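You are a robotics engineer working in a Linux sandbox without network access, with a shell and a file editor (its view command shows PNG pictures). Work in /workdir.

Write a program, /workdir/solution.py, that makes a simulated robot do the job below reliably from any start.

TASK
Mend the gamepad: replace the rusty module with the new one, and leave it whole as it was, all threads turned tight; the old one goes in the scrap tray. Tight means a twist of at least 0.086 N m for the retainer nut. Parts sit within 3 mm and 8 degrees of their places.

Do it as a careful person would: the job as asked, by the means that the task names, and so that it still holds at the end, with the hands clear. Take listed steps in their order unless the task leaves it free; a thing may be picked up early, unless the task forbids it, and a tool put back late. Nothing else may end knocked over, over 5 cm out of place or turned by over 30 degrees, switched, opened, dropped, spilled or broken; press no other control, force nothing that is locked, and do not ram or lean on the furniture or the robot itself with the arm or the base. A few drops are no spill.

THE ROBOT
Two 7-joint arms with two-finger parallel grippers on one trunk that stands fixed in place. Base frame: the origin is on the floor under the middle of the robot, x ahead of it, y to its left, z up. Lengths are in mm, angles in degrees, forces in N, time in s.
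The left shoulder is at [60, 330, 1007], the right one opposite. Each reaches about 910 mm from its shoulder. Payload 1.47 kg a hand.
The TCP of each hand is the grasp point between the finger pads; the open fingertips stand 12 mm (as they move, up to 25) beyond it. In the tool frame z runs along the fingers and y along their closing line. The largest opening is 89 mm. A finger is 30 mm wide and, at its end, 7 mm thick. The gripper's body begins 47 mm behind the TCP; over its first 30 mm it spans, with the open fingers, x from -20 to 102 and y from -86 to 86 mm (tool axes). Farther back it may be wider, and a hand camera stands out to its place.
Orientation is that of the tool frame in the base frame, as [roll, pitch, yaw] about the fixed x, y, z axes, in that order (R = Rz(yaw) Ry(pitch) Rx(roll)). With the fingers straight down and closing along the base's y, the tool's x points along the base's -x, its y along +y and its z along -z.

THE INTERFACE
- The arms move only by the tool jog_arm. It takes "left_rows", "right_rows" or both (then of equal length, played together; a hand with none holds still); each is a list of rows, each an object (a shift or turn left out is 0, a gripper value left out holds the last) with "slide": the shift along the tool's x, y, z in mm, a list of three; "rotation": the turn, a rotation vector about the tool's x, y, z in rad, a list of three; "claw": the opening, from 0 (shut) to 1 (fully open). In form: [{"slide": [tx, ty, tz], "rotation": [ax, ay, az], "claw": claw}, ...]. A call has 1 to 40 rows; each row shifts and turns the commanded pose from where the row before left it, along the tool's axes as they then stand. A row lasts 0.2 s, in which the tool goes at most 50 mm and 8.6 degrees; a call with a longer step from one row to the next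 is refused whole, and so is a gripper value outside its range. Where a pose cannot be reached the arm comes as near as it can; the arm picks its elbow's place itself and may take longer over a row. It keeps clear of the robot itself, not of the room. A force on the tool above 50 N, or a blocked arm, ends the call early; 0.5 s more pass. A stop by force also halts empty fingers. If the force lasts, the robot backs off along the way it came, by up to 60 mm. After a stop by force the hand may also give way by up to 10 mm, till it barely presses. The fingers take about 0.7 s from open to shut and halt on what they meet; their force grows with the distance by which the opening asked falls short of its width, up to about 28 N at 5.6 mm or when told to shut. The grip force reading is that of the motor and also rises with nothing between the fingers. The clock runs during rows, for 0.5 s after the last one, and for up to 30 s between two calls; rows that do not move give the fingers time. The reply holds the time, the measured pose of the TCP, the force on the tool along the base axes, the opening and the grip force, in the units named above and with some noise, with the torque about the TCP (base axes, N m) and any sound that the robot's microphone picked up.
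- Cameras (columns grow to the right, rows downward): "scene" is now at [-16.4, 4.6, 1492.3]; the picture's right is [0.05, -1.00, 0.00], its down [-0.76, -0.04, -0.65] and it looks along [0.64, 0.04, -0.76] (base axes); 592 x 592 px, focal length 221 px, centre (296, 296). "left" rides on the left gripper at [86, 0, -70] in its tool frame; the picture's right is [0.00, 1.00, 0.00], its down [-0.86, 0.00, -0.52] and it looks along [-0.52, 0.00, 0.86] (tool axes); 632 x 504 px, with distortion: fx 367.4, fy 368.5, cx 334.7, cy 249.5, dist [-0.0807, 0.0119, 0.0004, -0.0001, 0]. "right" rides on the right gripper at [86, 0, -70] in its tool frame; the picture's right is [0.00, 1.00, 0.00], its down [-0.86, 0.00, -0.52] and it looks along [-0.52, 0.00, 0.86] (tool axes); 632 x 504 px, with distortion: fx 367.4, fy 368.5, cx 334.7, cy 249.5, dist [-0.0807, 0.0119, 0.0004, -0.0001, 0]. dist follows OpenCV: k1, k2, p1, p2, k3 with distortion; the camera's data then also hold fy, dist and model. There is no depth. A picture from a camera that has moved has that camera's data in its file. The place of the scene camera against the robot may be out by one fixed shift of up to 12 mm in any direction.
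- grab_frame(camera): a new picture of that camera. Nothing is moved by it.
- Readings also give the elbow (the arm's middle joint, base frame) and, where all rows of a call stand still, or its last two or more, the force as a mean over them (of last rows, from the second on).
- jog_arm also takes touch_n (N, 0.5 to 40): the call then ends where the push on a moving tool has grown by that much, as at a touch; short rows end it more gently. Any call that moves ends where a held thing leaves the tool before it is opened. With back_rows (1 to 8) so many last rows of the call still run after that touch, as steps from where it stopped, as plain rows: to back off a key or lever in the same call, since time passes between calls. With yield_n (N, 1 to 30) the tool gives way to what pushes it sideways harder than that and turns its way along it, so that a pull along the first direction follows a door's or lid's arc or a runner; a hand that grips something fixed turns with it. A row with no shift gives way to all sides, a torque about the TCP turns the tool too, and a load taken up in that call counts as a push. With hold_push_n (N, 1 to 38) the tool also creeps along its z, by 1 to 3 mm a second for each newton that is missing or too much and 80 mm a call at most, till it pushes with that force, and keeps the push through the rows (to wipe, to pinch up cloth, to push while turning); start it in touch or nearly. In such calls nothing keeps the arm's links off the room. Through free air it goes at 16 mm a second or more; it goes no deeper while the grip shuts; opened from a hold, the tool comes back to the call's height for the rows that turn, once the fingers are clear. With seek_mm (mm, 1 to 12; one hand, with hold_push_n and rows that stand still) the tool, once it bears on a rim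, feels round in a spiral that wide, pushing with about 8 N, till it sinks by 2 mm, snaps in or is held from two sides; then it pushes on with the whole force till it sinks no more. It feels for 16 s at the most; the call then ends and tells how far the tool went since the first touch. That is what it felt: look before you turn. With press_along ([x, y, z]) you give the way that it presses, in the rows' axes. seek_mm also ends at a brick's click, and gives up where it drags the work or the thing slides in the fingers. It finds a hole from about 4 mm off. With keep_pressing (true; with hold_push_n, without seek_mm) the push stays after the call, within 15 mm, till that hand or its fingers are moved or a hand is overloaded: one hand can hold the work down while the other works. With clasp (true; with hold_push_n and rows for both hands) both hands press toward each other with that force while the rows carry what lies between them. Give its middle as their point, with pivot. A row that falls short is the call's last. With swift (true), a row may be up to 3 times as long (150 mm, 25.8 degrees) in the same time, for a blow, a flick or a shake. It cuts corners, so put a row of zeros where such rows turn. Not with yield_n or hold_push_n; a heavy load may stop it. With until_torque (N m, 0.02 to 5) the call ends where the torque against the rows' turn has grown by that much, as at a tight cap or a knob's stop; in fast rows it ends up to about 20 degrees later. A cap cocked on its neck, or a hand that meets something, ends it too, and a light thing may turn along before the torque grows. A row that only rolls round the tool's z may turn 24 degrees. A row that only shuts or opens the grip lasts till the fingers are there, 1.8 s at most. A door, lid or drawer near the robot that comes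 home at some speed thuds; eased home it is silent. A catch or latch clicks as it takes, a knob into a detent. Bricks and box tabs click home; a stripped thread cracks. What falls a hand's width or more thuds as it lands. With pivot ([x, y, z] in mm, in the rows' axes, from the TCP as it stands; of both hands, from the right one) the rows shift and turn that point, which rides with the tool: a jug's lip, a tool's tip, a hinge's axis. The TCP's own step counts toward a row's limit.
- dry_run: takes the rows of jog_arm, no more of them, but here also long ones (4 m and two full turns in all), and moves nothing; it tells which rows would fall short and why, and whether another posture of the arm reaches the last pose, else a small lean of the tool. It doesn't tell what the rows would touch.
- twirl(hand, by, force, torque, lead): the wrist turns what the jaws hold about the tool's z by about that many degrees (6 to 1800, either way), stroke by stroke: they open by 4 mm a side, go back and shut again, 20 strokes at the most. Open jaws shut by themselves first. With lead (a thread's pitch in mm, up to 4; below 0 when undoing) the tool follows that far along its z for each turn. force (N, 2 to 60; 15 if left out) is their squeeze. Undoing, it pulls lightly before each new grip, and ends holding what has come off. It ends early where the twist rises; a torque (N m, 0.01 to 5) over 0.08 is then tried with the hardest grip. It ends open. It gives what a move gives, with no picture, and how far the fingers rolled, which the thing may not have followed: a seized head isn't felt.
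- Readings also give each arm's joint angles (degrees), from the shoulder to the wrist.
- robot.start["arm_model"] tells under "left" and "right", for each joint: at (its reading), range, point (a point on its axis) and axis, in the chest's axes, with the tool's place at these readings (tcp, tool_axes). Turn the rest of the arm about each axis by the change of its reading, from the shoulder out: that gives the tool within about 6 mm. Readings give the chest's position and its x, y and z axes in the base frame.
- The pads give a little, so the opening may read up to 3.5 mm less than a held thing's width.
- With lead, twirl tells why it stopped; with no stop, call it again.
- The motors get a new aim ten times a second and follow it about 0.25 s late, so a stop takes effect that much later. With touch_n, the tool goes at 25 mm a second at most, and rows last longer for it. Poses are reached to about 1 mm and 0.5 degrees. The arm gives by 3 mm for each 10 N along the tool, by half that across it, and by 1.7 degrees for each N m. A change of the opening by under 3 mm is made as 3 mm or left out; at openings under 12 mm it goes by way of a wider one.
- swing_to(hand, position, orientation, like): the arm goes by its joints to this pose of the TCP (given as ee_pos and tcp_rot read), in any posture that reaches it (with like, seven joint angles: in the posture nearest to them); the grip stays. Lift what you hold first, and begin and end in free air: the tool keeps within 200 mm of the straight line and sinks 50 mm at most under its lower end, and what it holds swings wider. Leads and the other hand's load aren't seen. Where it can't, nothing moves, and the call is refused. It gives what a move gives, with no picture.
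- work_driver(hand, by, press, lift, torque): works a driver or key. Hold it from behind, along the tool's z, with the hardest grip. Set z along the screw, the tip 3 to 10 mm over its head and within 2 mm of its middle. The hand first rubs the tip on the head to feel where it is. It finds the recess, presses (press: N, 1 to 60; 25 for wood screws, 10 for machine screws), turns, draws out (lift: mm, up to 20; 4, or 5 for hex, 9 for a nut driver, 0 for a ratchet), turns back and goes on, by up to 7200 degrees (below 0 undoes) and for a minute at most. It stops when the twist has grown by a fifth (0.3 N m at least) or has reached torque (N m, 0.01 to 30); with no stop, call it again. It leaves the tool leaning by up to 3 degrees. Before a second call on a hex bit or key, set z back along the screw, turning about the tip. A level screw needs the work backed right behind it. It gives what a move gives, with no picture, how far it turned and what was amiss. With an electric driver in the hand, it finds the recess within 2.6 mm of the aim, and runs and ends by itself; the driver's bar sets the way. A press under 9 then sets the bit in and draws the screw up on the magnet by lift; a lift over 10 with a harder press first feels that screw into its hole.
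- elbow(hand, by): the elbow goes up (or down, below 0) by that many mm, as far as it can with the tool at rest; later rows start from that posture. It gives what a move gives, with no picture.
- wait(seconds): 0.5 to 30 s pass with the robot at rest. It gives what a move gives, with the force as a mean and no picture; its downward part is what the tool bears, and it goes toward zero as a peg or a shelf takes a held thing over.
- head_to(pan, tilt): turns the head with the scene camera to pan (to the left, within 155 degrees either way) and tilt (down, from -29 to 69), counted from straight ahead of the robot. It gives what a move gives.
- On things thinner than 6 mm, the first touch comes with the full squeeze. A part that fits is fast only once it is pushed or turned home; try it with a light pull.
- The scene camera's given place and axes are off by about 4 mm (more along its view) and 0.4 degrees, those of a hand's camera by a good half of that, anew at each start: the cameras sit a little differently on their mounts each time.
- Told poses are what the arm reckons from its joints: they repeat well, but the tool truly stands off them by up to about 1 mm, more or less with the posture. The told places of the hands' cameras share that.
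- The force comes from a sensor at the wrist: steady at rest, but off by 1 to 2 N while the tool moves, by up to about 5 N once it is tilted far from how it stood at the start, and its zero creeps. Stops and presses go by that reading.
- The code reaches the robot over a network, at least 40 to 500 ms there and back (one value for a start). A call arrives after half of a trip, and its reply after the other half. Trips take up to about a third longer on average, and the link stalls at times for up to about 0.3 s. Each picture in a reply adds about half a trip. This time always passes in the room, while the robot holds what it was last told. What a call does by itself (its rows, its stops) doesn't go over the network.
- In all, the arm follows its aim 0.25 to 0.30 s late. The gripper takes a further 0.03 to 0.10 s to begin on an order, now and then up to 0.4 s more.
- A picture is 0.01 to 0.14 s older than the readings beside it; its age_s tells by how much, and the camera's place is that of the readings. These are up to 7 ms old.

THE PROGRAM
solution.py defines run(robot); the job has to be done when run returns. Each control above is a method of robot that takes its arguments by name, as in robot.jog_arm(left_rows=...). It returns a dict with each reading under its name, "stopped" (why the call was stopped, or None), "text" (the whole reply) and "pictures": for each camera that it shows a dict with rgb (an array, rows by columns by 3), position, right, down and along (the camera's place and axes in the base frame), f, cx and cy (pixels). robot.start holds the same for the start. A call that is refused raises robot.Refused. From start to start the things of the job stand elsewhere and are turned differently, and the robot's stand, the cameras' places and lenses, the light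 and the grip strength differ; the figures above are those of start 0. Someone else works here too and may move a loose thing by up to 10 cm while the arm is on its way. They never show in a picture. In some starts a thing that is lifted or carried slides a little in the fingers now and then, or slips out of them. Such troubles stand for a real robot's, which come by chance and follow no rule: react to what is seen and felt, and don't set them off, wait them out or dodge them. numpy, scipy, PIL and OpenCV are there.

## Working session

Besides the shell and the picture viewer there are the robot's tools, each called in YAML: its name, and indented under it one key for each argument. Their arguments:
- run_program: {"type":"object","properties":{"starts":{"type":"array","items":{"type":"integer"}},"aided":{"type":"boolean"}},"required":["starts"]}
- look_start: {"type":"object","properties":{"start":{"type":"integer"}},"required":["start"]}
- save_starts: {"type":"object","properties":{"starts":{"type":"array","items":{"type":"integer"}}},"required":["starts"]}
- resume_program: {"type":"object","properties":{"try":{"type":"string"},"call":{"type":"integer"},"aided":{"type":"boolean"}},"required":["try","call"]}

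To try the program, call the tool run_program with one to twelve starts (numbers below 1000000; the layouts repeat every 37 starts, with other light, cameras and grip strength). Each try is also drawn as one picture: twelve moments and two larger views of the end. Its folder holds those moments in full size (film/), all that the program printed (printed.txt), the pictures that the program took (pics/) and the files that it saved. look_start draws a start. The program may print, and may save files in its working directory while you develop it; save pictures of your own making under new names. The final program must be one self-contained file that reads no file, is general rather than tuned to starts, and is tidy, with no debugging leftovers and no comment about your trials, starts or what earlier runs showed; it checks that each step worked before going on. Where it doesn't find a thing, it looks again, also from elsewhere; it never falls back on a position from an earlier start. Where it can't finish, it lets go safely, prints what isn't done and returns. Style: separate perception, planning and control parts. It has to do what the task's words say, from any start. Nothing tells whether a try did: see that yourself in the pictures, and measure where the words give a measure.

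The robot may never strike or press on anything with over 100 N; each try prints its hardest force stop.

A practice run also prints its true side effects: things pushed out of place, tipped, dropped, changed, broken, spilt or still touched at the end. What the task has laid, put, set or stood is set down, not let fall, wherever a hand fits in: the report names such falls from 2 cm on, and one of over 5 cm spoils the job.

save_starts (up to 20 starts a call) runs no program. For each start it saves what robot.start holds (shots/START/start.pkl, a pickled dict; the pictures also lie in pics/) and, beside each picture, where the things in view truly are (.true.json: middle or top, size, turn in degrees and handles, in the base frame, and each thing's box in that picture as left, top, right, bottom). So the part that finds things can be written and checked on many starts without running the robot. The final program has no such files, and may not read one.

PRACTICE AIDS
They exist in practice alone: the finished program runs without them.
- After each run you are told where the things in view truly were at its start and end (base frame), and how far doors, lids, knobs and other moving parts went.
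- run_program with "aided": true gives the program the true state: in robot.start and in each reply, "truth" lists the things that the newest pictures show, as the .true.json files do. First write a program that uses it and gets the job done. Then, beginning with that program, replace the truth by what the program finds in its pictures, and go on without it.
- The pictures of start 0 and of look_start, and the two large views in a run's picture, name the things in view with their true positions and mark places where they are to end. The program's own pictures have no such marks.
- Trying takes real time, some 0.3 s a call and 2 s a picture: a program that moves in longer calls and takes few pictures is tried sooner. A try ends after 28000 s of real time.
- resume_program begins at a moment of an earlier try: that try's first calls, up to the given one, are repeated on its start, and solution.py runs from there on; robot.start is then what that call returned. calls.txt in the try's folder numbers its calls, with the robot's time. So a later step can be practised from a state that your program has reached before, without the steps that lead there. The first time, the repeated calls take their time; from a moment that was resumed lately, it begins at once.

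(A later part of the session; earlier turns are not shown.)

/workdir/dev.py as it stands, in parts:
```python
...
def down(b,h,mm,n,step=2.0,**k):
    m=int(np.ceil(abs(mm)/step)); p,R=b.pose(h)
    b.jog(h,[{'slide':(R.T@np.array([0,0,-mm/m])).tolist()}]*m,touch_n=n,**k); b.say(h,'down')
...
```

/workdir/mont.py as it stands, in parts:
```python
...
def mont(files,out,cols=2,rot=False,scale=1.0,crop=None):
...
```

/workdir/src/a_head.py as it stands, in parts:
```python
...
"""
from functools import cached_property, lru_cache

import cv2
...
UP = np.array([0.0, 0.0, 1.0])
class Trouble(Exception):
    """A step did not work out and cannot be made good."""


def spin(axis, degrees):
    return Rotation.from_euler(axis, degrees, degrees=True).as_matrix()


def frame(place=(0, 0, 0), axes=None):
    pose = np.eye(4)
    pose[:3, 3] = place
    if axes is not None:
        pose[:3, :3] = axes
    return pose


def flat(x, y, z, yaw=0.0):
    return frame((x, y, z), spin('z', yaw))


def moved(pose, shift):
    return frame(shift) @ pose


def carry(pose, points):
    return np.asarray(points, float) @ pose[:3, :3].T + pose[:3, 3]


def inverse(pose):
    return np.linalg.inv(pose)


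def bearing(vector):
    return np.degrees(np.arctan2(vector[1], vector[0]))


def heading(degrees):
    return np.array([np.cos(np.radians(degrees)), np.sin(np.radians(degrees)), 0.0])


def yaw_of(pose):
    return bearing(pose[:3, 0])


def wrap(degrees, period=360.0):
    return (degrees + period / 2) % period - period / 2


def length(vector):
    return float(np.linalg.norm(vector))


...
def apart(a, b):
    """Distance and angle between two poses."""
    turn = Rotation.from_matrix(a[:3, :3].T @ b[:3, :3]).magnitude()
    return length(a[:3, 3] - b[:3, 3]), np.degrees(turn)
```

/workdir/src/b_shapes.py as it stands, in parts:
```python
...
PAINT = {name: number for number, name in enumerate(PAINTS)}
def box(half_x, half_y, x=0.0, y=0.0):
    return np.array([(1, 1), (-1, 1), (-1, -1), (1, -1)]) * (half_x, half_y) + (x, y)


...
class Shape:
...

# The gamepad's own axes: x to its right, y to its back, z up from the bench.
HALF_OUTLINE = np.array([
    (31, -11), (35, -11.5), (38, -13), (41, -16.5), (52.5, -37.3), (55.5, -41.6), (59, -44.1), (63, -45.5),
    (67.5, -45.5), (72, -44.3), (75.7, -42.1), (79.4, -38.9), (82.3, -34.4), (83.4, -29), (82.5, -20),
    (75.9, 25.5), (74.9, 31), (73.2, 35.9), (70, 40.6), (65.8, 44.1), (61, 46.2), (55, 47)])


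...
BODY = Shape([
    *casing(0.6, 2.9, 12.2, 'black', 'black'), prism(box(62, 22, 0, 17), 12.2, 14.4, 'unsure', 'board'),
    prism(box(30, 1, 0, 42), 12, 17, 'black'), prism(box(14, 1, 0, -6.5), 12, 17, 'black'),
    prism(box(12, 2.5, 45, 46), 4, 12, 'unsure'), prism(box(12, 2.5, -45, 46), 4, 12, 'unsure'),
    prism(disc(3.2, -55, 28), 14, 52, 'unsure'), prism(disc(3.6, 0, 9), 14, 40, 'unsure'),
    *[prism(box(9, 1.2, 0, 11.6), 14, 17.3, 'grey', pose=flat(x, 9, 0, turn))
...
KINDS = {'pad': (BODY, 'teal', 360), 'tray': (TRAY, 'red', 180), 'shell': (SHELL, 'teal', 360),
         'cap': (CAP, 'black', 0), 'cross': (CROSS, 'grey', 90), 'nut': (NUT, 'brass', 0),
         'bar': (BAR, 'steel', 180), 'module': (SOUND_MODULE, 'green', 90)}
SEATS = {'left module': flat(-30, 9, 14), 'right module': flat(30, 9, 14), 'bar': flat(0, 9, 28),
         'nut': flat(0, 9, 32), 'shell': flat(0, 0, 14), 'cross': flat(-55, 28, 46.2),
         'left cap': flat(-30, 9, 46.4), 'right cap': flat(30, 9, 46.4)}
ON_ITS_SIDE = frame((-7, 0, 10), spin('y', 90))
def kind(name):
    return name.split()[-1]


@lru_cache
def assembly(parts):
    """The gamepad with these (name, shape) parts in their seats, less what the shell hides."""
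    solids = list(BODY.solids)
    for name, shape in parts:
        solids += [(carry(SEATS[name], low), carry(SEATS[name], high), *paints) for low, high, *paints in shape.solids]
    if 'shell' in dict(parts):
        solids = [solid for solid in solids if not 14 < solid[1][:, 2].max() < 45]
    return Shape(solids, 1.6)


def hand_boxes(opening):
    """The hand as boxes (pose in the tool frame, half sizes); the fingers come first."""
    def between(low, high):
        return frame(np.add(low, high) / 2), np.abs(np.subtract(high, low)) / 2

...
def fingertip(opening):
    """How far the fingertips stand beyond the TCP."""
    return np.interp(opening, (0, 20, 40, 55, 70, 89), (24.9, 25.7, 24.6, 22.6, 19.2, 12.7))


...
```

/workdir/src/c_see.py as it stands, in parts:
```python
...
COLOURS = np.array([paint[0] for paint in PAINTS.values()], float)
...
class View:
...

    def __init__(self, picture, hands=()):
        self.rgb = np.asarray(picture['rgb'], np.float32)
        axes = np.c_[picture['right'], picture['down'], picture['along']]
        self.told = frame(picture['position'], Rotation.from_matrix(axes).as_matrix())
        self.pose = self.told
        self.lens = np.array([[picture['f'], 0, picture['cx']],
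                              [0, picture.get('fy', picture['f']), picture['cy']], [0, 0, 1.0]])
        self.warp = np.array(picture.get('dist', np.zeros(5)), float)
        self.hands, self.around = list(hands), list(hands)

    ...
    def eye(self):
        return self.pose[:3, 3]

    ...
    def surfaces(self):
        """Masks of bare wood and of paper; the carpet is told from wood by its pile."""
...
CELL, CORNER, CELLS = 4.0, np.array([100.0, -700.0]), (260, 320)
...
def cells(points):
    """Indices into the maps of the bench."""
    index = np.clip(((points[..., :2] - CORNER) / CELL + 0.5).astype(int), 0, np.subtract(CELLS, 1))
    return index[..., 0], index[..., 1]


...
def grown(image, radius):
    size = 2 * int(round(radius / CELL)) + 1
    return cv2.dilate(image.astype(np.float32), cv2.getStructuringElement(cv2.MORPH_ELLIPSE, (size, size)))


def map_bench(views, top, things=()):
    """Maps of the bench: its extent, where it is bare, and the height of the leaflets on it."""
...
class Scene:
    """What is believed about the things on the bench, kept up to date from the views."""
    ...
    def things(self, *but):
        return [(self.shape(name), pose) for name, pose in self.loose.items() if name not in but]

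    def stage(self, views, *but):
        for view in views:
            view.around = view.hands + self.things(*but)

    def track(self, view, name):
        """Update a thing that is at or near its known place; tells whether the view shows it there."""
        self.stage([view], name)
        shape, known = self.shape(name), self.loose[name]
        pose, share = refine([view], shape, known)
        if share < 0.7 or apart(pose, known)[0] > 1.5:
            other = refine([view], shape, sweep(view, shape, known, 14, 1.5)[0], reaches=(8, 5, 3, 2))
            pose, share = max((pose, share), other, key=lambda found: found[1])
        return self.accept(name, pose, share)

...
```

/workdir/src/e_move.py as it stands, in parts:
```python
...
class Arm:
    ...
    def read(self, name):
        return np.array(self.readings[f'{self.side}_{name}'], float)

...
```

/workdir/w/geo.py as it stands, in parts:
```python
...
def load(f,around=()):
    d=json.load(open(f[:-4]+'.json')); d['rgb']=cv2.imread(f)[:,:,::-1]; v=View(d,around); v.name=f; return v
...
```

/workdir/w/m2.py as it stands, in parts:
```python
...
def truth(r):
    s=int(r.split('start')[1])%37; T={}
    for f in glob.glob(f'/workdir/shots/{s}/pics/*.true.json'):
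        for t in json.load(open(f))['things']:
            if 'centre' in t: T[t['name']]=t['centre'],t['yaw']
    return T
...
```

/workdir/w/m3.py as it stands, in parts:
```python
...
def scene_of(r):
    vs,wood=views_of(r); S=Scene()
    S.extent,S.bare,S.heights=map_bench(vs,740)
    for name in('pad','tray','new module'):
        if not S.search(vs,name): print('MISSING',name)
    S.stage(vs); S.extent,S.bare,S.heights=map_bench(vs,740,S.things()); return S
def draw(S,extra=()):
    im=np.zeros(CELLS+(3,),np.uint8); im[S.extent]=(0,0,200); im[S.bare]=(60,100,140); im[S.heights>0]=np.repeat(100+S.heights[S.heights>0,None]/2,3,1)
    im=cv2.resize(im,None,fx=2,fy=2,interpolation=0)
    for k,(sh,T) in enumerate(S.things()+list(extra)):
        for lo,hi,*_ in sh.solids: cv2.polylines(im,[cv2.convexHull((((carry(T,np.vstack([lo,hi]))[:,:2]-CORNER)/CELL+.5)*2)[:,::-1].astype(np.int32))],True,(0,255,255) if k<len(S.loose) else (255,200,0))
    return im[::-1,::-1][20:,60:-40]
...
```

```bash
cd /workdir && python3 - <<'E'
import re
p='src/a_head.py'; s=open(p).read()
s=s.replace("from functools import cached_property, lru_cache\n","from collections import namedtuple\nfrom functools import cached_property, lru_cache, partial\n")
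s=s.replace('"""A step did not work out and cannot be made good."""','"""A step did not work out."""')
open(p,'w').write(s)
p='src/b_shapes.py'; s=open(p).read()
s=s.replace("\n\n\n\n\n# The gamepad","\n\n\n# The gamepad")
s+='''

@lru_cache
def hand_points(opening):
    """Points all over the hand, closer together on the fingers."""
    clouds = []
    for pose, half in hand_boxes(opening):
        spacing = 10 if pose[2, 3] > -45 else 22
        grid = np.stack(np.meshgrid(*[np.linspace(-h, h, int(2 * h / spacing) + 2) for h in half]), -1).reshape(-1, 3)
        clouds.append(carry(pose, grid[(np.abs(grid) > half - 0.01).any(1)]))
    return np.vstack(clouds)
'''
open(p,'w').write(s)
p='src/c_see.py'; s=open(p).read()
s=s.replace("def __init__(self, picture, hands=()):\n        self.rgb = np.asarray(picture['rgb'], np.float32)","def __init__(self, picture, hands=(), gain=1.0):\n        self.rgb = np.asarray(picture['rgb'], np.float32) * np.float32(gain)")
s=s.replace('''    def track(self, view, name):''','''    def balance(self, views):
        """Take the colour cast and the brightness from the wood of the bench."""
        wood = np.vstack([view.rgb[view.surfaces()[0]] for view in views])
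        if len(wood):
            change = (COLOURS[PAINT['wood']] / np.median(wood, 0)).astype(np.float32)
            self.gain = self.gain * change
            for view in views:
                view.rgb *= change

    def chart(self, views):
        self.stage(views)
        self.extent, self.bare, self.heights = map_bench(views, self.top, self.things())

    def level(self, top):
        self.loose = {name: moved(pose, (top - self.top) * UP) for name, pose in self.loose.items()}
        self.top = top

    def track(self, view, name):''')
open(p,'w').write(s)
E
cat > src/d_plan.py <<'E'
# ======================================================================================
# Planning
# ======================================================================================

WIDEST, HOVER = 89.0, 50.0
DOWN = np.diag([-1.0, 1.0, -1.0])
CAMERA = frame((86, 0, -70), spin('y', -31.2) @ spin('z', 90))

# A way to take a thing: the hand's pose in the thing's axes, its opening before, and the width it then reads.
Grip = namedtuple('Grip', 'pose opening width')


def hand_axes(side, tilt=0.0, roll=0.0):
    """Axes of a hand whose wrist leans to the bearing `side`; without roll its camera is there too."""
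    return spin('z', side + 180) @ spin('y', -tilt) @ DOWN @ spin('z', roll)


def upright(x, y, z, look):
    """A hand that points straight down, with its camera looking towards the bearing `look`."""
    return frame((x, y, z), hand_axes(look + 180))


def leaning(point, side, tilt, roll=0.0, opening=0.0):
    """A leaning hand whose fingertips are lowest at the point."""
    axes = hand_axes(side, tilt, roll)
    corners = np.c_[box(15.5, opening / 2 + 6.5), np.full(4, fingertip(opening))] @ axes.T
    return frame(point - corners[corners[:, 2] < corners[:, 2].min() + 0.3].mean(0), axes)


GRIPS = {'left cap': Grip(upright(0, 0, 31.5, 320), 30, 18.9), 'right cap': Grip(upright(0, 0, 31.5, 218), 30, 18.9),
         'cross': Grip(upright(0, 0, 27.5, 315), 32, 21), 'shell': Grip(upright(0, 18, 36, 180), 74, 58.5),
         'nut': Grip(upright(0, 0, 27.5, 180), 24, 16), 'bar': Grip(upright(0, 0, 26.2, 180), 28, 18),
         'module': Grip(upright(0, 0, 31, 180), 29, 20)}
PRYING = Grip(frame((3, 18, 20), hand_axes(0, 27)) @ frame((0, 0, -14)), 70, 58.5)

# Where the left hand bears on the pad while a part is pulled; for the shell it bears on a stick.
ON_SHELL = leaning((0, -6, 46), 270, 58, -90)
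HOLDS = {'left cap': ON_SHELL, 'right cap': ON_SHELL, 'cross': ON_SHELL,
         'shell': frame((-30, 9, 54), hand_axes(232, 75, 180)) @ frame((15.5, 0, -17)),
         'left module': leaning((-65, -24, 12.2), 260, 45, -90), 'right module': leaning((65, -24, 12.2), 280, 45, -90)}


def grip_for(name):
    return GRIPS.get(name) or GRIPS[kind(name)]


def grip_to_pull(name):
    return PRYING if name == 'shell' else grip_for(name)


def stances(seats):
    """Every (side, pose in the pad's axes, opening) that a hand takes up to work at these seats."""
    for seat in seats:
        if seat in HOLDS:
            yield 'left', HOLDS[seat], 0
        for grip in (grip_for(seat), grip_to_pull(seat)):
            yield 'right', SEATS[seat] @ grip.pose, grip.opening
        if seat == 'nut':
            for look in (240, 300, 360):
                yield 'right', SEATS[seat] @ upright(0, 0, 28, look), 24


def wrist_roll(pose, shoulder):
    """Roll of the hand from 0 to 360; the wrist's stop lies where the camera faces the shoulder."""
    return -bearing(carry(inverse(pose), shoulder)) % 360


def slack(pose, shoulder):
    """How much farther the arm could stretch than it has to for this pose."""
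    x, y, z = carry(inverse(pose), shoulder)
    return 640 - np.hypot(np.hypot(x, y) - 76, z + 247)


def glide(start, goal, roll, stride):
    """Poses along a straight line, with about that much roll on the way; also the exact roll."""
    turn = start[:3, :3].T @ goal[:3, :3]
    axis = np.cross(UP, turn[:, 2])
    tilt = np.arctan2(length(axis), turn[2, 2])
    swing = axis / (length(axis) + 1e-12) * tilt
    twist = roll + wrap(yaw_of(Rotation.from_rotvec(-swing).as_matrix() @ turn) - roll)
    shift = goal[:3, 3] - start[:3, 3]
    count = int(np.ceil(max(length(shift) / stride, np.hypot(np.degrees(tilt), twist) / 8.4, 1)))
    shares = np.arange(1, count + 1) / count
    return [frame(start[:3, 3] + share * shift,
                  start[:3, :3] @ Rotation.from_rotvec(share * swing).as_matrix() @ spin('z', share * twist))
            for share in shares], twist


def path(start, joint, shoulder, goals, stride):
    """Poses through the goals, a row apart, rolling the way that the last joint allows."""
    poses = [start]
    for goal in goals:
        roll = joint + 175 + wrap(wrist_roll(poses[-1], shoulder) - joint - 175)
        ahead = wrist_roll(goal, shoulder) - roll
        if abs(joint + wrap(ahead)) < 165:
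            ahead = wrap(ahead)
        legs, twist = glide(poses[-1], goal, ahead, stride)
        poses += legs + legs[-1:]
        joint += twist
    return poses


class Space:
    """The heights that a hand and its load have to clear."""

    def __init__(self, scene, but=(), cloud=np.empty((0, 3)), margin=10):
        heights = np.zeros(CELLS, np.float32)
        solids = [carry(pose, np.vstack(solid[:2])) for shape, pose in scene.things(*but) for solid in shape.solids]
        for points in sorted(solids, key=lambda points: points[:, 2].max()):
            outline = cv2.convexHull(np.c_[cells(points)[::-1]].astype(np.int32))
            cv2.fillConvexPoly(heights, outline, points[:, 2].max() - scene.top + 5)
        np.maximum.at(heights, cells(cloud), cloud[:, 2] - scene.top + 15)
        self.heights = scene.top + grown(np.maximum(heights, grown(scene.heights, 12)), margin)

    def clears(self, pose, points):
        points = carry(pose, points)
        return bool((points[:, 2] > self.heights[cells(points)] - 1).all())

    def route(self, start, goal, points, between):
        """Up, across at the lowest height that is clear, and down."""
        for height in np.arange(max(start[2, 3], goal[2, 3]), 1200, 15):
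            rise, fall = (moved(pose, (height - pose[2, 3]) * UP) for pose in (start, goal))
            if all(self.clears(pose, points) for pose in between(rise, fall)):
                return [rise] * int(height > start[2, 3] + 1) + [fall] * int(height > goal[2, 3] + 1) + [goal]
        raise Trouble('no clear way was found')


class Planner:
    """Chooses grips and places, and keeps free the room that later steps need."""

    MARGINS = (22, 12, 5)

    def __init__(self, scene, shoulders):
        self.scene, self.shoulders, self.claims = scene, shoulders, {}

    def suits(self, pose, opening, space, side='right', spare=15):
        """Whether a hand can stand at the pose and come down to it."""
        shoulder = self.shoulders[side]
        return (min(slack(pose, shoulder), slack(moved(pose, 90 * UP), shoulder)) > spare
                and abs(wrist_roll(pose, shoulder) - 180) < 150 and space.clears(pose, hand_points(opening)))

    def workable(self, pad, seats, space, spare=8):
        return all(self.suits(pad @ pose, opening, space, side, spare) for side, pose, opening in stances(seats))

    def places(self, name, rests, margin, price, claims=()):
        """Poses for a thing on free bench, cheapest first; `rests` lists (cost, pose over the origin)."""
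        scene, shape = self.scene, self.scene.shape(name)
        free = scene.bare & (Space(scene, [name], margin=0).heights < scene.top + 1)
        free &= CELL * ndimage.distance_transform_edt(scene.extent) > 45 - margin
        height = carry(rests[0][1], shape.corners)[:, 2].max()
        for cloud in claims:
            free[cells(cloud[cloud[:, 2] < scene.top + height + 15])] = False
        room = CELL * ndimage.distance_transform_edt(free)
        spots = np.argwhere(room[::3, ::3] > margin) * 3 * CELL + CORNER
        found = []
        for cost, rest in rests:
            outline = carry(rest, shape.points[::1 + len(shape.points) // 150])[:, :2]
            fitting = spots[room[cells(spots[:, None] + outline)].min(1) > margin]
            found += [(cost + price(spot), spot, rest) for spot in fitting]
        return (moved(rest, (*spot, scene.top)) for _, spot, rest in sorted(found, key=lambda place: place[0]))

    def work_pose(self, seats, but=()):
        """A place and turn of the pad where both hands can get at it, with its front to the robot."""
        now = self.scene.pose('pad')
        facing = wrap(bearing(-now[:2, 3]) - 270)
        rests = [(3 * abs(turn), flat(0, 0, 0, facing + turn)) for turn in range(-20, 51, 10)]

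        def price(spot):
            return 0.3 * length(spot - now[:2, 3]) + abs(length(spot - self.shoulders['right'][:2]) - 560)

        for margin in self.MARGINS:
            space = Space(self.scene, ['pad', *but], margin=margin)
            for pose in self.places('pad', rests, 2 * margin + 5, price):
                if self.workable(pose, seats, space, 15 + margin):
                    return pose
        raise Trouble('there is no room to work on the pad')

    def claim_work(self, pad):
        hands = [carry(pad @ pose, hand_points(opening)) for _, pose, opening in stances(SEATS)]
        self.claims['pad'] = np.vstack(hands + [carry(pad, BODY.points)])

    def claim(self, name, pose):
        """Keep a part's place free, and the room for the hand that will come back for it."""
        grip = grip_for(name)
        self.claims[name] = np.vstack([carry(pose @ grip.pose, hand_points(grip.opening)),
                                       carry(pose, KINDS[kind(name)][0].points)])

    def parking(self, name, grip, yaw, also=lambda pose, space: True, rest=np.eye(4)):
        """A free place near the pad where this grip can set the thing down."""
        pad, shoulder = self.scene.pose('pad')[:2, 3], self.shoulders['right'][:2]
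        rests = [(0.5 * abs(turn), flat(0, 0, 0, yaw + turn) @ rest) for turn in range(-180, 180, 20)]
        claims = [cloud for owner, cloud in self.claims.items() if owner != name]

        def price(spot):
            return length(spot - pad) + max(0.0, length(spot - shoulder) - 600)

        for margin in self.MARGINS:
            space = Space(self.scene, [name], margin=margin)
            for pose in self.places(name, rests, margin + 5, price, claims):
                if self.suits(pose @ grip.pose, grip.opening, space) and also(pose, space):
                    return pose
        raise Trouble(f'there is no room to set the {name} down')

    def choose(self, name, grips, hand):
        """Of the (cost, grip) pairs, the one that suits best with the widest margin, or None."""
        pose, shoulder = self.scene.pose(name), self.shoulders['right']

        def cost(option):
            return option[0] + 0.2 * abs(wrist_roll(pose @ option[1].pose, shoulder) - wrist_roll(hand, shoulder))

        for margin in self.MARGINS[1:]:
            space = Space(self.scene, [name], margin=margin)
            for _, grip in sorted(grips, key=cost):
                if self.suits(pose @ grip.pose, grip.opening, space):
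                    return grip
        return None

    def low_grips(self, name):
        """Grips on a lying module, across or along its stick, with the hand leaning as needed."""
        pose = self.scene.pose(name)
        for turn, width, middle in ((0, 20, 7), (180, 20, 7), (90, 40, 20), (270, 40, 20)):
            point = np.r_[carry(pose, middle * UP)[:2], self.scene.top + 1.5]
            for tilt, roll in ((0, 0), (20, 0), (20, 180), (35, 0), (35, 180), (45, 180), (55, 180)):
                hand = leaning(point, bearing(pose[:3, 2]) + turn, tilt, roll, width)
                yield tilt + 3 * width, Grip(inverse(pose) @ hand, width + 12, width)


def tipping_grips():
    """Grips on a lying module that still clear the bench once it has been tipped upright."""
    for tilt, roll in ((55, 180), (35, 0)):
        point = (31 * np.cos(np.radians(tilt)) - 8.8, 0, 1.5)
        yield roll == 0, Grip(inverse(ON_ITS_SIDE) @ leaning(point, 0, tilt, roll, 20), 32, 20)
E
cat > w/p1.py <<'E'
from m3 import *
import pickle
MAPS=pickle.load(open('/workdir/w/maps.pkl','rb'))
LEAF={0:(727,197),3:(763,233),4:(763,162),11:(727,197),14:(692,162),15:(692,162),23:(727,56),36:(727,56)}
def synth(s):
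    T=truth(f'start{s}'); S=Scene()
    if s in MAPS: m=MAPS[s]
    elif s==16: m=MAPS[34]
    elif s==27: m=MAPS[26]
    elif 'leaflet' not in T: m=MAPS[21]
    else:
        l=np.array(T['leaflet'][0][:2]); k=min(LEAF,key=lambda k:abs((l-LEAF[k]).sum())+.3*length(l-LEAF[k])); d=np.round((l-LEAF[k])/CELL).astype(int)
        m=[np.roll(a,tuple(d),(0,1)) for a in MAPS[k]]
    S.extent,S.bare,S.heights=m
    c,y=T['gamepad body']; S.loose['pad']=flat(*c[:2],740,y)
    c,y=T['scrap tray']; S.loose['tray']=flat(*c[:2],740,y)
    c,y=T['module']; S.loose['new module']=flat(*c[:2],740,y+MY)@frame((-13,0,0))@ON_ITS_SIDE
    return S
MY=0
SH={'left':np.array([60,330,1007.]),'right':np.array([60,-330,1007.])}
if __name__=='__main__':
  for r in sorted(glob.glob('/workdir/runs/022_start*'))[:4]:
    S=scene_of(r); print(r,bearing(S.loose['new module'][:3,2]),truth(r)['module'])
E
cd w && python3 p1.py
```

```text
/workdir/runs/022_start0 -170.16450396019434 ([783.0, -92.0, 750.0], -171.0)
/workdir/runs/022_start14 -28.852073129679283 ([444.0, -82.0, 750.0], -29.0)
/workdir/runs/022_start15 -130.5146949135366 ([729.0, -188.0, 750.0], -130.0)
/workdir/runs/022_start21 -137.5217356129935 ([848.0, -215.0, 750.0], -138.0)
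```

```bash
cd /workdir && python3 - <<'E'
p='src/d_plan.py'; s=open(p).read()
i=s.index("    def parking(self"); 
s=s[:i]+'''    def parking(self, name, grip, next_grips, rest=np.eye(4)):
        """A free place near the pad where this grip can set the thing down, and one of the next can take it."""
        pad, shoulder = self.scene.pose('pad')[:2, 3], self.shoulders['right'][:2]
        yaw = bearing(self.scene.pose(name)[:3, :3] @ rest[0, :3])
        rests = [(0.5 * abs(turn), flat(0, 0, 0, yaw + turn) @ rest) for turn in range(-180, 180, 20)]
        claims = [cloud for owner, cloud in self.claims.items() if owner != name]

        def price(spot):
            return length(spot - pad) + max(0.0, length(spot - shoulder) - 600)

        for margin in self.MARGINS:
            space = Space(self.scene, [name], margin=margin)
            for pose in self.places(name, rests, margin + 5, price, claims):
                if all(any(self.suits(pose @ one.pose, one.opening, space) for one in grips)
                       for grips in ([grip], next_grips)):
                    return pose
        raise Trouble(f'there is no room to set the {name} down')

    def choose(self, name, grips, hand):
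        """The grip that suits with least lean and least roll from where the hand is, or None."""
        pose, shoulder = self.scene.pose(name), self.shoulders['right']

        def cost(grip):
            goal = pose @ grip.pose
            roll = abs(wrist_roll(goal, shoulder) - wrist_roll(hand, shoulder))
            return np.degrees(np.arccos(min(1, -goal[2, 2]))) + 0.1 * roll + 2 * grip.width

        for margin in self.MARGINS[1:]:
            space = Space(self.scene, [name], margin=margin)
            for grip in sorted(grips, key=cost):
                if self.suits(pose @ grip.pose, grip.opening, space):
                    return grip
        return None

    def drop_point(self, grip):
        """A pose for the old module on the floor of the tray, leaning no more than the reach asks for."""
        tray, shoulder = self.scene.pose('tray'), self.shoulders['right']
        space = Space(self.scene, ['tray', 'old module'])
        for tilt in (0, 8, 16, 24):
            for x, turn in ((x, turn) for x in (0, -14, 14) for turn in (90, 270, 0, 180)):
                lean = Rotation.from_rotvec(np.radians(tilt) * heading(bearing(shoulder - tray[:3, 3]) + 90))
                pose = tray @ flat(x, 0, 4 + tilt / 4, turn)
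                pose[:3, :3] = lean.as_matrix() @ pose[:3, :3]
                if self.suits(pose @ grip.pose, grip.opening, space):
                    return pose
        raise Trouble('the tray is out of reach')


def turned(grip, step):
    """The same grip from every side, in steps of so many degrees about the thing's upright."""
    return [grip._replace(pose=flat(0, 0, 0, turn) @ grip.pose) for turn in range(0, 360, step)]


def low_grips():
    """Grips on a lying module, across or along its stick, with the hand leaning or not."""
    return [Grip(inverse(ON_ITS_SIDE) @ leaning((x, 0, 1.5), side, tilt, roll, width), width + 12, width)
            for side, width, x in ((0, 20, 0), (180, 20, 0), (90, 40, 13), (270, 40, 13))
            for tilt, roll in ((0, 0), (20, 0), (20, 180), (35, 0), (35, 180), (45, 180), (55, 180))]


def tipping_grips():
    """Grips on a lying module that still clear the bench once it has been tipped upright."""
    return [Grip(inverse(ON_ITS_SIDE) @ leaning((x, 0, 1.5), 0, tilt, roll, 20), 32, 20)
            for x, tilt, roll in ((9, 55, 180), (16.5, 35, 0))]
'''
open(p,'w').write(s)
E
cat > w/p2.py <<'E'
from p1 import *
def sim(s):
    S=synth(s); Pl=Planner(S,SH); log=[]; home=S.loose['pad']; t=time.time()
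    wp=Pl.work_pose(SEATS,['new module']); S.loose['pad']=wp; Pl.claim_work(wp)
    log.append(f'work {wp[:2,3].round()} {yaw_of(wp):.0f} d{apart(wp,home)[0]:.0f}')
    sp=Pl.parking('shell',PRYING,[GRIPS['shell']]); Pl.claim('shell',sp)
    hand=upright(500,-100,900,180); n='new module'
    g=Pl.choose(n,tipping_grips(),hand)
    if not g:
        g=Pl.choose(n,low_grips(),hand)
        if not g: log.append('NOGRIP'); return S,log
        log.append(f'fetch w{g.width} t{np.degrees(np.arccos(-(S.pose(n)@g.pose)[2,2])):.0f}')
        S.loose[n]=Pl.parking(n,g,tipping_grips(),ON_ITS_SIDE); g=Pl.choose(n,tipping_grips(),hand)
    log.append(f'tip{np.degrees(np.arccos(-(S.pose(n)@g.pose)[2,2])):.0f}')
    S.loose[n]=Pl.parking(n,g,turned(GRIPS['module'],90)); Pl.claim(n,S.loose[n])
    for n in('left cap','right cap','cross','shell','nut','bar'):
        p=Pl.parking(n,grip_to_pull(n),[grip_for(n)]); del S.fitted[n]; S.loose[n]=p; Pl.claim(n,p)
        log.append(f'{length(p[:2,3]-SH["right"][:2]):.0f}')
    d=Pl.drop_point(GRIPS['module']); log.append(f'tray tilt {np.degrees(np.arccos(d[2,2])):.0f}')
    log.append(f'{Pl.workable(wp,SEATS,Space(S,["pad"],margin=5))} {time.time()-t:.1f}s')
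    return S,log
ims=[]
for s in map(int,sys.argv[1:]) if len(sys.argv)>1 else range(37):
    try: S,log=sim(s); print(s,*log,flush=True); ims.append(draw(S)[40:380,60:460])
    except Trouble as e: print(s,'TROUBLE',e,flush=True)
mont(ims[:12],'/workdir/v/a.png',4)
E
cd w && python3 p2.py
```

```text
0 TROUBLE there is no room to set the new module down
1 TROUBLE there is no room to set the shell down
2 TROUBLE there is no room to set the new module down
3 TROUBLE there is no room to set the new module down
4 TROUBLE there is no room to work on the pad
5 TROUBLE there is no room to set the new module down
6 TROUBLE there is no room to work on the pad
7 TROUBLE there is no room to work on the pad
8 TROUBLE there is no room to set the new module down
9 TROUBLE there is no room to set the new module down
10 TROUBLE there is no room to set the new module down
11 TROUBLE there is no room to set the new module down
12 TROUBLE there is no room to set the new module down
13 TROUBLE there is no room to set the new module down
14 TROUBLE there is no room to set the new module down
15 TROUBLE there is no room to set the new module down
16 TROUBLE there is no room to set the new module down
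17 TROUBLE there is no room to set the new module down
18 TROUBLE there is no room to set the new module down
19 TROUBLE there is no room to set the new module down
20 TROUBLE there is no room to set the shell down
21 TROUBLE there is no room to set the new module down
22 TROUBLE there is no room to set the shell down
23 TROUBLE there is no room to set the new module down
24 TROUBLE there is no room to set the shell down
25 TROUBLE there is no room to set the new module down
26 TROUBLE there is no room to work on the pad
27 TROUBLE there is no room to work on the pad
28 TROUBLE there is no room to set the new module down
29 TROUBLE there is no room to set the new module down
30 TROUBLE there is no room to set the new module down
31 TROUBLE there is no room to set the new module down
32 TROUBLE there is no room to set the new module down
33 TROUBLE there is no room to set the shell down
34 TROUBLE there is no room to set the new module down
35 TROUBLE there is no room to set the shell down
36 TROUBLE there is no room to set the new module downTraceback (most recent call last):
  File "/workdir/w/p2.py", line 26, in <module>
    mont(ims[:12],'/workdir/v/a.png',4)
    ~~~~^^^^^^^^^^^^^^^^^^^^^^^^^^^^^^^
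  File "/workdir/mont.py", line 12, in mont
    H=max(i.shape[0] for i in ims);W=max(i.shape[1] for i in ims)
ValueError: max() iterable argument is empty
```

```bash
cd /workdir && sed -i 's/self.heights\[cells(points)\] - 1).all/self.heights[cells(points)] - 4).all/' src/d_plan.py && cd w && python3 - <<'E'
s=open('p2.py').read()
s=s.replace("def sim(s):\n    S=synth(s); Pl=Planner(S,SH); log=[];","def sim(s):\n    global S,Pl,log\n    S=synth(s); Pl=Planner(S,SH); log=[];")
s=s[:s.index("ims=[]")]+'''def pic():
    im=np.ascontiguousarray(draw(S)); m=np.zeros(CELLS,bool)
    for c in Pl.claims.values(): m[cells(c[c[:,2]<740+48])]=True
    m=cv2.resize(m.astype(np.uint8),None,fx=2,fy=2,interpolation=0)[::-1,::-1][20:,60:-40]>0
    im[m]=(255,0,255); im=np.ascontiguousarray(im[70:430,60:500]); cv2.putText(im,str(s),(5,20),0,.7,(255,255,255),2); return im
ims=[]
for s in map(int,sys.argv[1:]) if len(sys.argv)>1 else range(37):
    try: sim(s); print(s,*log,flush=True)
    except Trouble as e: print(s,*log,'TROUBLE',e,flush=True)
    ims.append(pic())
mont(ims[:12],'/workdir/v/a.png',4)
'''
open('p2.py','w').write(s)
E
python3 p2.py 0 1 4 6 7 20 26 34
```

```text
0 work [616. -64.] -94 d23 fetch w20 t35 tip35 564 572 506 693 687 525 tray tilt 0 True 1.1s
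1 work [616.  -4.] -56 d61 TROUBLE there is no room to set the shell down
4 TROUBLE there is no room to work on the pad
6 TROUBLE there is no room to work on the pad
7 work [ 664. -148.] -94 d12 fetch w20 t35 tip35 570 514 688 558 675 692 tray tilt 0 True 1.6s
20 work [616. -40.] -80 d119 fetch w20 t35 tip35 564 679 685 699 604 TROUBLE there is no room to set the bar down
26 TROUBLE there is no room to work on the pad
34 work [ 520. -184.] -84 d52 tip35 415 480 584 621 294 231 tray tilt 0 True 1.0s
```

View /workdir/v/a.png

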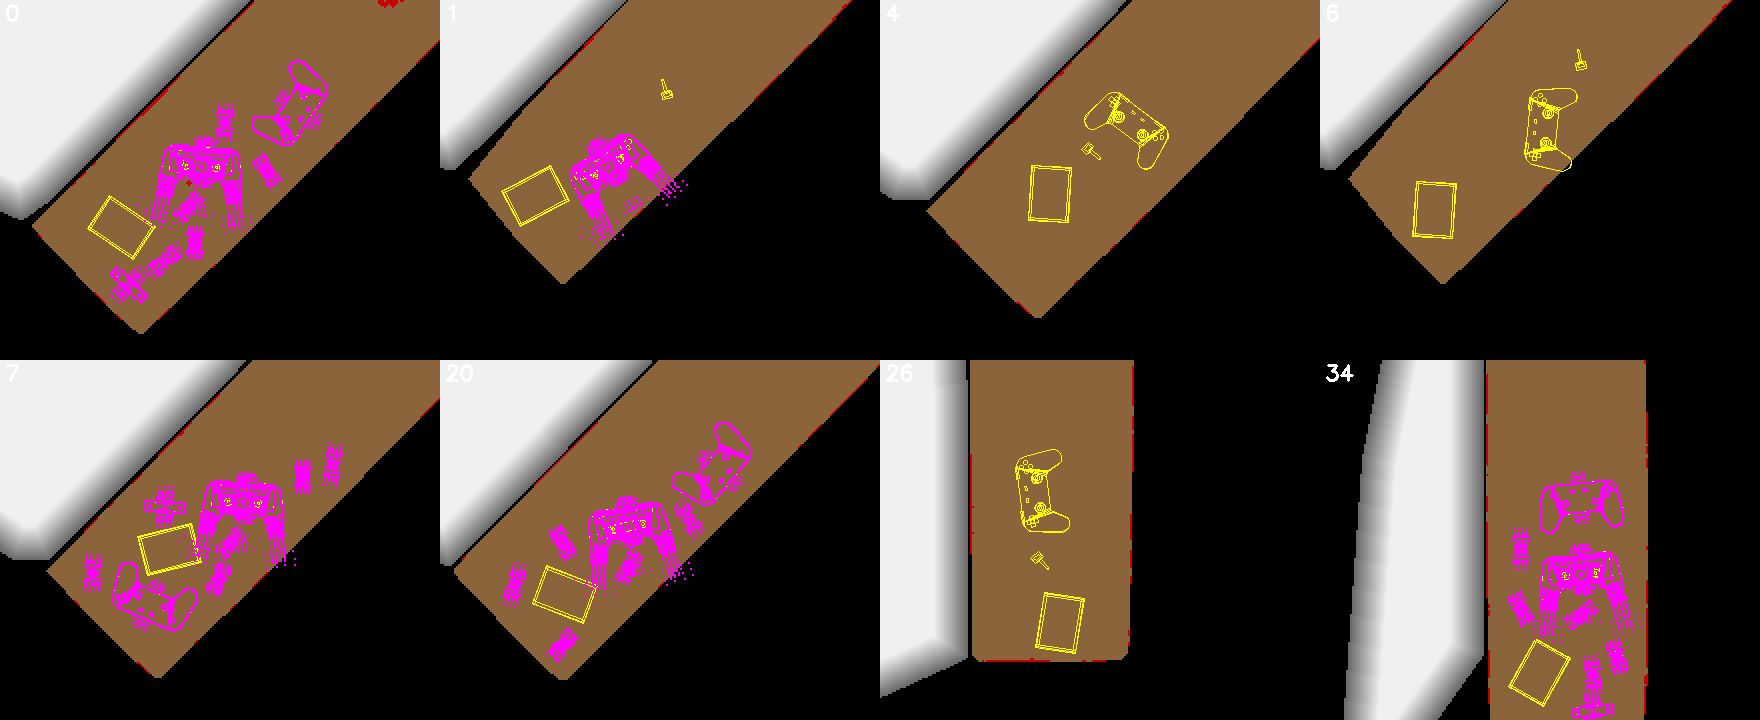

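```bash
cd /workdir && python3 - <<'E'
p='src/d_plan.py'; s=open(p).read()
s=s.replace("""'shell': Grip(upright(0, 18, 36, 180), 74, 58.5),
""","""
         'shell': Grip(frame((3, 18, 20), hand_axes(0, 27)) @ frame((0, 0, -14)), 72, 58.5),
""").replace("32, 21), \n","32, 21),\n")
s=s.replace("PRYING = Grip(frame((3, 18, 20), hand_axes(0, 27)) @ frame((0, 0, -14)), 70, 58.5)\n","")
s=s.replace('''def grip_to_pull(name):
    return PRYING if name == 'shell' else grip_for(name)


''','')
s=s.replace("""        for grip in (grip_for(seat), grip_to_pull(seat)):
            yield 'right', SEATS[seat] @ grip.pose, grip.opening
""","""        yield 'right', SEATS[seat] @ grip_for(seat).pose, grip_for(seat).opening
""")
s=s.replace("slack(moved(pose, 90 * UP), shoulder)","slack(moved(pose, 70 * UP), shoulder)")
s=s.replace("scene.extent) > 45 - margin","scene.extent) > 14")
s=s.replace("MARGINS = (22, 12, 5)","MARGINS = (22, 16, 10, 5)")
s=s.replace("self.places('pad', rests, 2 * margin + 5, price)","self.places('pad', rests, margin + 5, price)").replace("space, 15 + margin)","space, 5 + margin)")
s=s.replace("self.MARGINS[1:]","self.MARGINS[2:]")
open(p,'w').write(s)
p='w/p2.py'; s=open(p).read()
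s=s.replace("PRYING","GRIPS['shell']").replace("grip_to_pull","grip_for")
s=s.replace("log.append(f'work","gap=lambda T:CELL*ndimage.distance_transform_edt(S.extent)[cells(carry(T,BODY.points))].min(); log.append(f'edge {gap(wp):.0f} sl {[min(slack(wp@p,SH[h]) for h,p,o in stances(SEATS) if h==k).round() for k in SH]} work".replace("{[min","{[int(min").replace(".round() for",") for"))
open(p,'w').write(s)
E
cd w; python3 p2.py
```

```text
0 edge 40 sl [119, 39] work [ 640. -124.] -114 d75 fetch w20 t35 tip55 574 574 516 685 661 507 tray tilt 0 True 1.0s
1 edge 43 sl [24, 34] work [616.  -4.] -56 d61 fetch w20 t20 tip35 638 662 574 802 585 TROUBLE there is no room to set the bar down
2 edge 43 sl [29, 97] work [ 616. -244.] -112 d27 fetch w20 t0 tip35 511 591 477 664 665 420 tray tilt 0 True 0.6s
3 edge 40 sl [303, 56] work [484.  92.] -89 d93 tip55 550 665 691 622 596 TROUBLE there is no room to set the bar down
4 edge 26 sl [64, 21] work [ 676. -184.] -123 d35 fetch w40 t0 tip55 589 487 686 729 524 598 tray tilt 0 True 1.1s
5 edge 43 sl [94, 97] work [ 592. -148.] -103 d45 tip35 504 558 584 655 643 687 tray tilt 0 True 0.7s
6 edge 23 sl [52, 32] work [628. -28.] -70 d121 fetch w20 t35 tip35 591 677 588 779 646 TROUBLE there is no room to set the bar down
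7 edge 34 sl [45, 33] work [ 664. -160.] -104 d0 fetch w20 t45 tip35 578 507 550 717 691 488 tray tilt 0 True 0.9s
8 edge 43 sl [97, 96] work [ 592. -148.] -104 d49 fetch w20 t0 tip55 515 466 628 678 597 687 tray tilt 0 True 0.9s
9 edge 43 sl [92, 97] work [ 592. -148.] -102 d21 fetch w20 t20 tip35 504 559 607 655 487 687 tray tilt 0 True 1.0s
10 edge 51 sl [109, 100] work [ 580. -124.] -100 d53 fetch w20 t0 tip35 498 600 492 640 655 463 tray tilt 0 True 1.0s
11 edge 43 sl [163, 79] work [568. -52.] -96 d33 fetch w40 t45 tip35 530 564 598 680 555 544 tray tilt 0 True 0.8s
12 edge 43 sl [49, 41] work [ 652. -136.] -97 d59 fetch w20 t35 tip35 564 619 550 727 610 677 tray tilt 0 True 0.7s
13 edge 40 sl [123, 38] work [ 640. -124.] -116 d87 fetch w40 t35 tip35 574 518 671 703 522 599 tray tilt 0 True 0.7s
14 edge 43 sl [97, 97] work [ 592. -148.] -104 d62 tip55 515 558 597 655 504 687 tray tilt 0 True 0.8s
15 edge 82 sl [183, 121] work [484.   8.] -76 d42 tip35 472 466 439 622 624 499 tray tilt 0 True 0.7s
16 edge 52 sl [24, 190] work [ 520. -184.] -83 d61 fetch w20 t20 tip55 480 563 259 610 422 318 tray tilt 0 True 1.2s
17 edge 43 sl [241, 90] work [520.  -4.] -100 d105 tip35 515 680 569 671 521 574 tray tilt 8 True 0.7s
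18 edge 43 sl [52, 40] work [ 652. -136.] -98 d64 fetch w20 t35 tip35 564 550 620 709 676 499 tray tilt 0 True 0.7s
19 edge 43 sl [167, 47] work [580.  -4.] -88 d24 fetch w40 t20 tip35 554 617 640 693 523 695 tray tilt 8 True 1.0s
20 edge 40 sl [140, 39] work [604. -28.] -90 d136 fetch w20 t35 tip55 560 670 696 684 693 521 tray tilt 0 True 1.5s
21 edge 40 sl [68, 44] work [592.  20.] -59 d76 tip35 671 683 584 725 573 608 tray tilt 24 True 2.7s
22 edge 43 sl [51, 40] work [ 652. -136.] -97 d65 fetch w20 t20 tip35 564 645 544 711 484 488 tray tilt 0 True 0.7s
23 edge 45 sl [65, 103] work [ 604. -232.] -119 d65 fetch w20 t0 tip35 502 556 661 677 616 424 tray tilt 0 True 0.7s
24 edge 43 sl [75, 48] work [580.  32.] -56 d110 fetch w40 t35 tip35 632 574 573 735 613 TROUBLE there is no room to set the bar down
25 edge 37 sl [44, 95] work [ 616. -256.] -121 d61 tip55 511 488 563 652 654 429 tray tilt 0 True 0.7s
26 edge 28 sl [60, 27] work [640. -52.] -79 d83 fetch w40 t20 tip55 579 627 573 801 681 540 tray tilt 0 True 2.0s
27 edge 36 sl [206, 182] work [436. -40.] -88 d251 tip55 536 550 691 724 595 597 tray tilt 0 True 1.1s
28 edge 43 sl [67, 37] work [ 652. -136.] -102 d90 tip55 564 550 640 709 595 515 tray tilt 0 True 0.6s
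29 edge 54 sl [79, 145] work [484.  -4.] -50 d118 fetch w20 t0 tip35 636 680 569 640 645 630 tray tilt 0 True 0.9s
30 edge 43 sl [100, 96] work [ 592. -148.] -105 d72 fetch w20 t20 tip35 509 494 676 644 643 463 tray tilt 0 True 1.0s
31 edge 40 sl [83, 89] work [ 604. -160.] -105 d45 fetch w20 t35 tip35 506 639 458 644 676 690 tray tilt 0 True 1.0s
32 edge 43 sl [153, 43] work [592. -16.] -89 d51 fetch w20 t35 tip35 557 687 585 714 585 670 tray tilt 0 True 0.7s
33 edge 43 sl [63, 38] work [ 652. -136.] -101 d23 fetch w40 t20 tip55 564 487 676 709 506 523 tray tilt 0 True 0.7s
34 edge 52 sl [41, 222] work [ 484. -184.] -84 d76 tip35 381 531 271 575 221 673 tray tilt 0 True 0.9s
35 edge 43 sl [34, 49] work [628. -64.] -73 d123 fetch w20 t35 tip35 557 532 588 697 690 TROUBLE there is no room to set the bar down
36 edge 54 sl [34, 96] work [ 616. -232.] -110 d34 fetch w40 t20 tip35 514 557 487 679 619 424 tray tilt 0 True 0.8s
```

```bash
cd /workdir && python3 - <<'E'
p='src/d_plan.py'; s=open(p).read()
s=s.replace("MARGINS = (22, 16, 10, 5)","MARGINS = (13, 9, 5)").replace("self.MARGINS[2:]","self.MARGINS")
s=s.replace("""        free = scene.bare & (Space(scene, [name], margin=0).heights < scene.top + 1)
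        free &= CELL * ndimage.distance_transform_edt(scene.extent) > 14
""","""        inland = CELL * ndimage.distance_transform_edt(scene.extent)
        free = scene.bare & (inland > 14) & (Space(scene, [name], margin=0).heights < scene.top + 1)
""")
s=s.replace("""            found += [(cost + price(spot), spot, rest) for spot in fitting]
""","""            risks = 3 * np.maximum(0, 60 - inland[cells(fitting[:, None] + outline)].min(1))
            found += [(cost + risk + price(spot), spot, rest) for spot, risk in zip(fitting, risks)]
""")
s=s.replace("return (min(slack(pose, shoulder), slack(moved(pose, 70 * UP), shoulder)) > spare","return (spare < min(slack(pose, shoulder), slack(moved(pose, 70 * UP), shoulder)) < 380")
s=s.replace("""            return length(spot - pad) + max(0.0, length(spot - shoulder) - 600)
""","""            return length(spot - pad) + abs(length(spot - shoulder) - (740 if name == 'shell' else 540))
""")
s=s.replace("space, 5 + margin)","space, 8 + margin)")
open(p,'w').write(s)
p='w/p2.py'; s=open(p).read()
s=s.replace("Pl.claim('shell',sp)","Pl.claim('shell',sp)")
open(p,'w').write(s)
E
cd w; python3 p2.py 1 3 6 24 35 4 20 21 26 34 16 0 2 5 7 8 9 10 11 12 13 14 15 17 18 19 22 23 25 27 28 29 30 31 32 33 36 | cut -c1-150
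```

```text
1 edge 43 sl [24, 34] work [616.  -4.] -56 d61 fetch w20 t20 tip35 587 658 576 752 689 TROUBLE there is no room to set the bar down
3 edge 54 sl [197, 67] work [508.  68.] -69 d63 tip55 547 601 574 704 515 551 tray tilt 8 True 1.3s
6 edge 48 sl [16, 24] work [640. -16.] -60 d125 fetch w20 t35 tip35 601 659 687 771 646 569 tray tilt 0 True 3.2s
24 edge 59 sl [77, 31] work [592.  44.] -56 d97 fetch w40 t35 tip35 595 633 587 725 573 694 tray tilt 16 True 1.4s
35 edge 59 sl [36, 32] work [640. -52.] -73 d126 fetch w20 t35 tip35 573 602 624 732 559 557 tray tilt 8 True 1.9s
4 TROUBLE there is no room to work on the pad
20 edge 45 sl [199, 31] work [592.  -4.] -100 d161 fetch w40 t35 tip35 557 550 671 729 525 610 tray tilt 0 True 1.5s
21 edge 54 sl [120, 32] work [568.  68.] -59 d113 tip35 591 640 676 756 574 692 tray tilt 24 True 1.2s
26 edge 28 sl [60, 27] work [640. -52.] -79 d83 fetch w40 t20 tip35 563 582 581 801 621 556 tray tilt 0 True 2.0s
34 edge 76 sl [22, 182] work [ 520. -148.] -74 d27 tip35 439 501 418 623 461 361 tray tilt 0 True 1.3s
16 edge 64 sl [40, 196] work [ 508. -172.] -83 d56 fetch w20 t20 tip35 537 461 598 680 560 575 tray tilt 0 True 1.5s
0 edge 79 sl [113, 34] work [628. -64.] -94 d16 fetch w20 t35 tip35 541 586 581 709 524 514 tray tilt 0 True 1.2s
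2 edge 59 sl [66, 100] work [ 604. -208.] -112 d31 fetch w20 t0 tip35 524 479 477 688 619 606 tray tilt 0 True 1.1s
5 edge 59 sl [130, 94] work [ 580. -112.] -103 d65 tip35 525 482 588 675 604 590 tray tilt 0 True 1.5s
7 edge 34 sl [45, 33] work [ 664. -160.] -104 d0 fetch w20 t45 tip35 559 524 591 732 542 691 tray tilt 0 True 1.3s
8 edge 59 sl [134, 93] work [ 580. -112.] -104 d76 fetch w20 t0 tip55 530 477 600 675 593 441 tray tilt 0 True 1.8s
9 edge 59 sl [129, 94] work [ 580. -112.] -102 d34 fetch w20 t20 tip35 525 482 494 666 607 488 tray tilt 0 True 1.8s
10 edge 59 sl [119, 95] work [ 580. -112.] -100 d50 fetch w20 t0 tip35 525 482 578 666 509 627 tray tilt 0 True 1.7s
11 edge 59 sl [149, 58] work [592. -52.] -96 d13 fetch w40 t45 tip35 537 518 548 695 532 523 tray tilt 0 True 1.5s
12 edge 76 sl [120, 32] work [628. -64.] -97 d29 tip35 547 575 587 709 559 504 tray tilt 0 True 1.1s
13 edge 59 sl [115, 33] work [ 640. -100.] -106 d108 fetch w40 t35 tip35 547 590 542 709 590 531 tray tilt 0 True 1.3s
14 edge 59 sl [133, 93] work [ 580. -112.] -104 d87 fetch w20 t0 tip35 530 541 482 666 610 627 tray tilt 0 True 1.8s
15 edge 74 sl [161, 111] work [508.  -4.] -76 d42 tip35 507 458 534 666 493 471 tray tilt 0 True 1.3s
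17 edge 54 sl [216, 87] work [520.   8.] -90 d105 tip35 539 490 520 655 584 583 tray tilt 8 True 1.2s
18 edge 76 sl [123, 32] work [628. -64.] -98 d21 fetch w20 t35 tip35 547 575 587 706 559 539 tray tilt 0 True 1.3s
19 edge 51 sl [176, 40] work [580.   8.] -88 d12 fetch w40 t20 tip35 554 586 539 713 624 639 tray tilt 8 True 1.5s
22 edge 59 sl [69, 31] work [ 652. -112.] -97 d49 fetch w20 t35 tip55 548 590 550 727 600 653 tray tilt 0 True 1.3s
23 edge 51 sl [29, 96] work [ 616. -232.] -109 d53 fetch w20 t0 tip55 525 482 471 688 629 624 tray tilt 0 True 1.2s
25 edge 45 sl [37, 84] work [ 628. -256.] -121 d70 tip55 534 485 513 688 593 471 tray tilt 0 True 0.9s
27 edge 36 sl [217, 174] work [436. -28.] -88 d254 tip55 574 550 606 724 526 684 tray tilt 0 True 0.9s
28 edge 68 sl [145, 40] work [616. -64.] -102 d79 fetch w20 t20 tip35 552 575 584 700 505 522 tray tilt 0 True 1.3s
29 edge 79 sl [99, 36] work [628. -64.] -90 d66 fetch w20 t0 tip35 541 575 550 700 575 619 tray tilt 0 True 1.2s
30 edge 59 sl [103, 81] work [ 604. -136.] -105 d66 fetch w20 t20 tip35 531 561 488 685 628 498 tray tilt 0 True 1.7s
31 edge 57 sl [103, 81] work [ 604. -136.] -105 d54 fetch w20 t35 tip35 531 561 628 685 484 473 tray tilt 0 True 1.8s
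32 edge 51 sl [162, 36] work [592.  -4.] -89 d45 fetch w20 t35 tip35 557 532 593 719 559 645 tray tilt 0 True 1.4s
33 edge 57 sl [144, 37] work [628. -88.] -111 d34 fetch w40 t35 tip55 557 581 505 718 665 539 tray tilt 0 True 1.3s
36 edge 62 sl [44, 93] work [ 616. -220.] -110 d38 fetch w40 t20 tip35 529 476 484 688 520 629 tray tilt 0 True 1.5s
```

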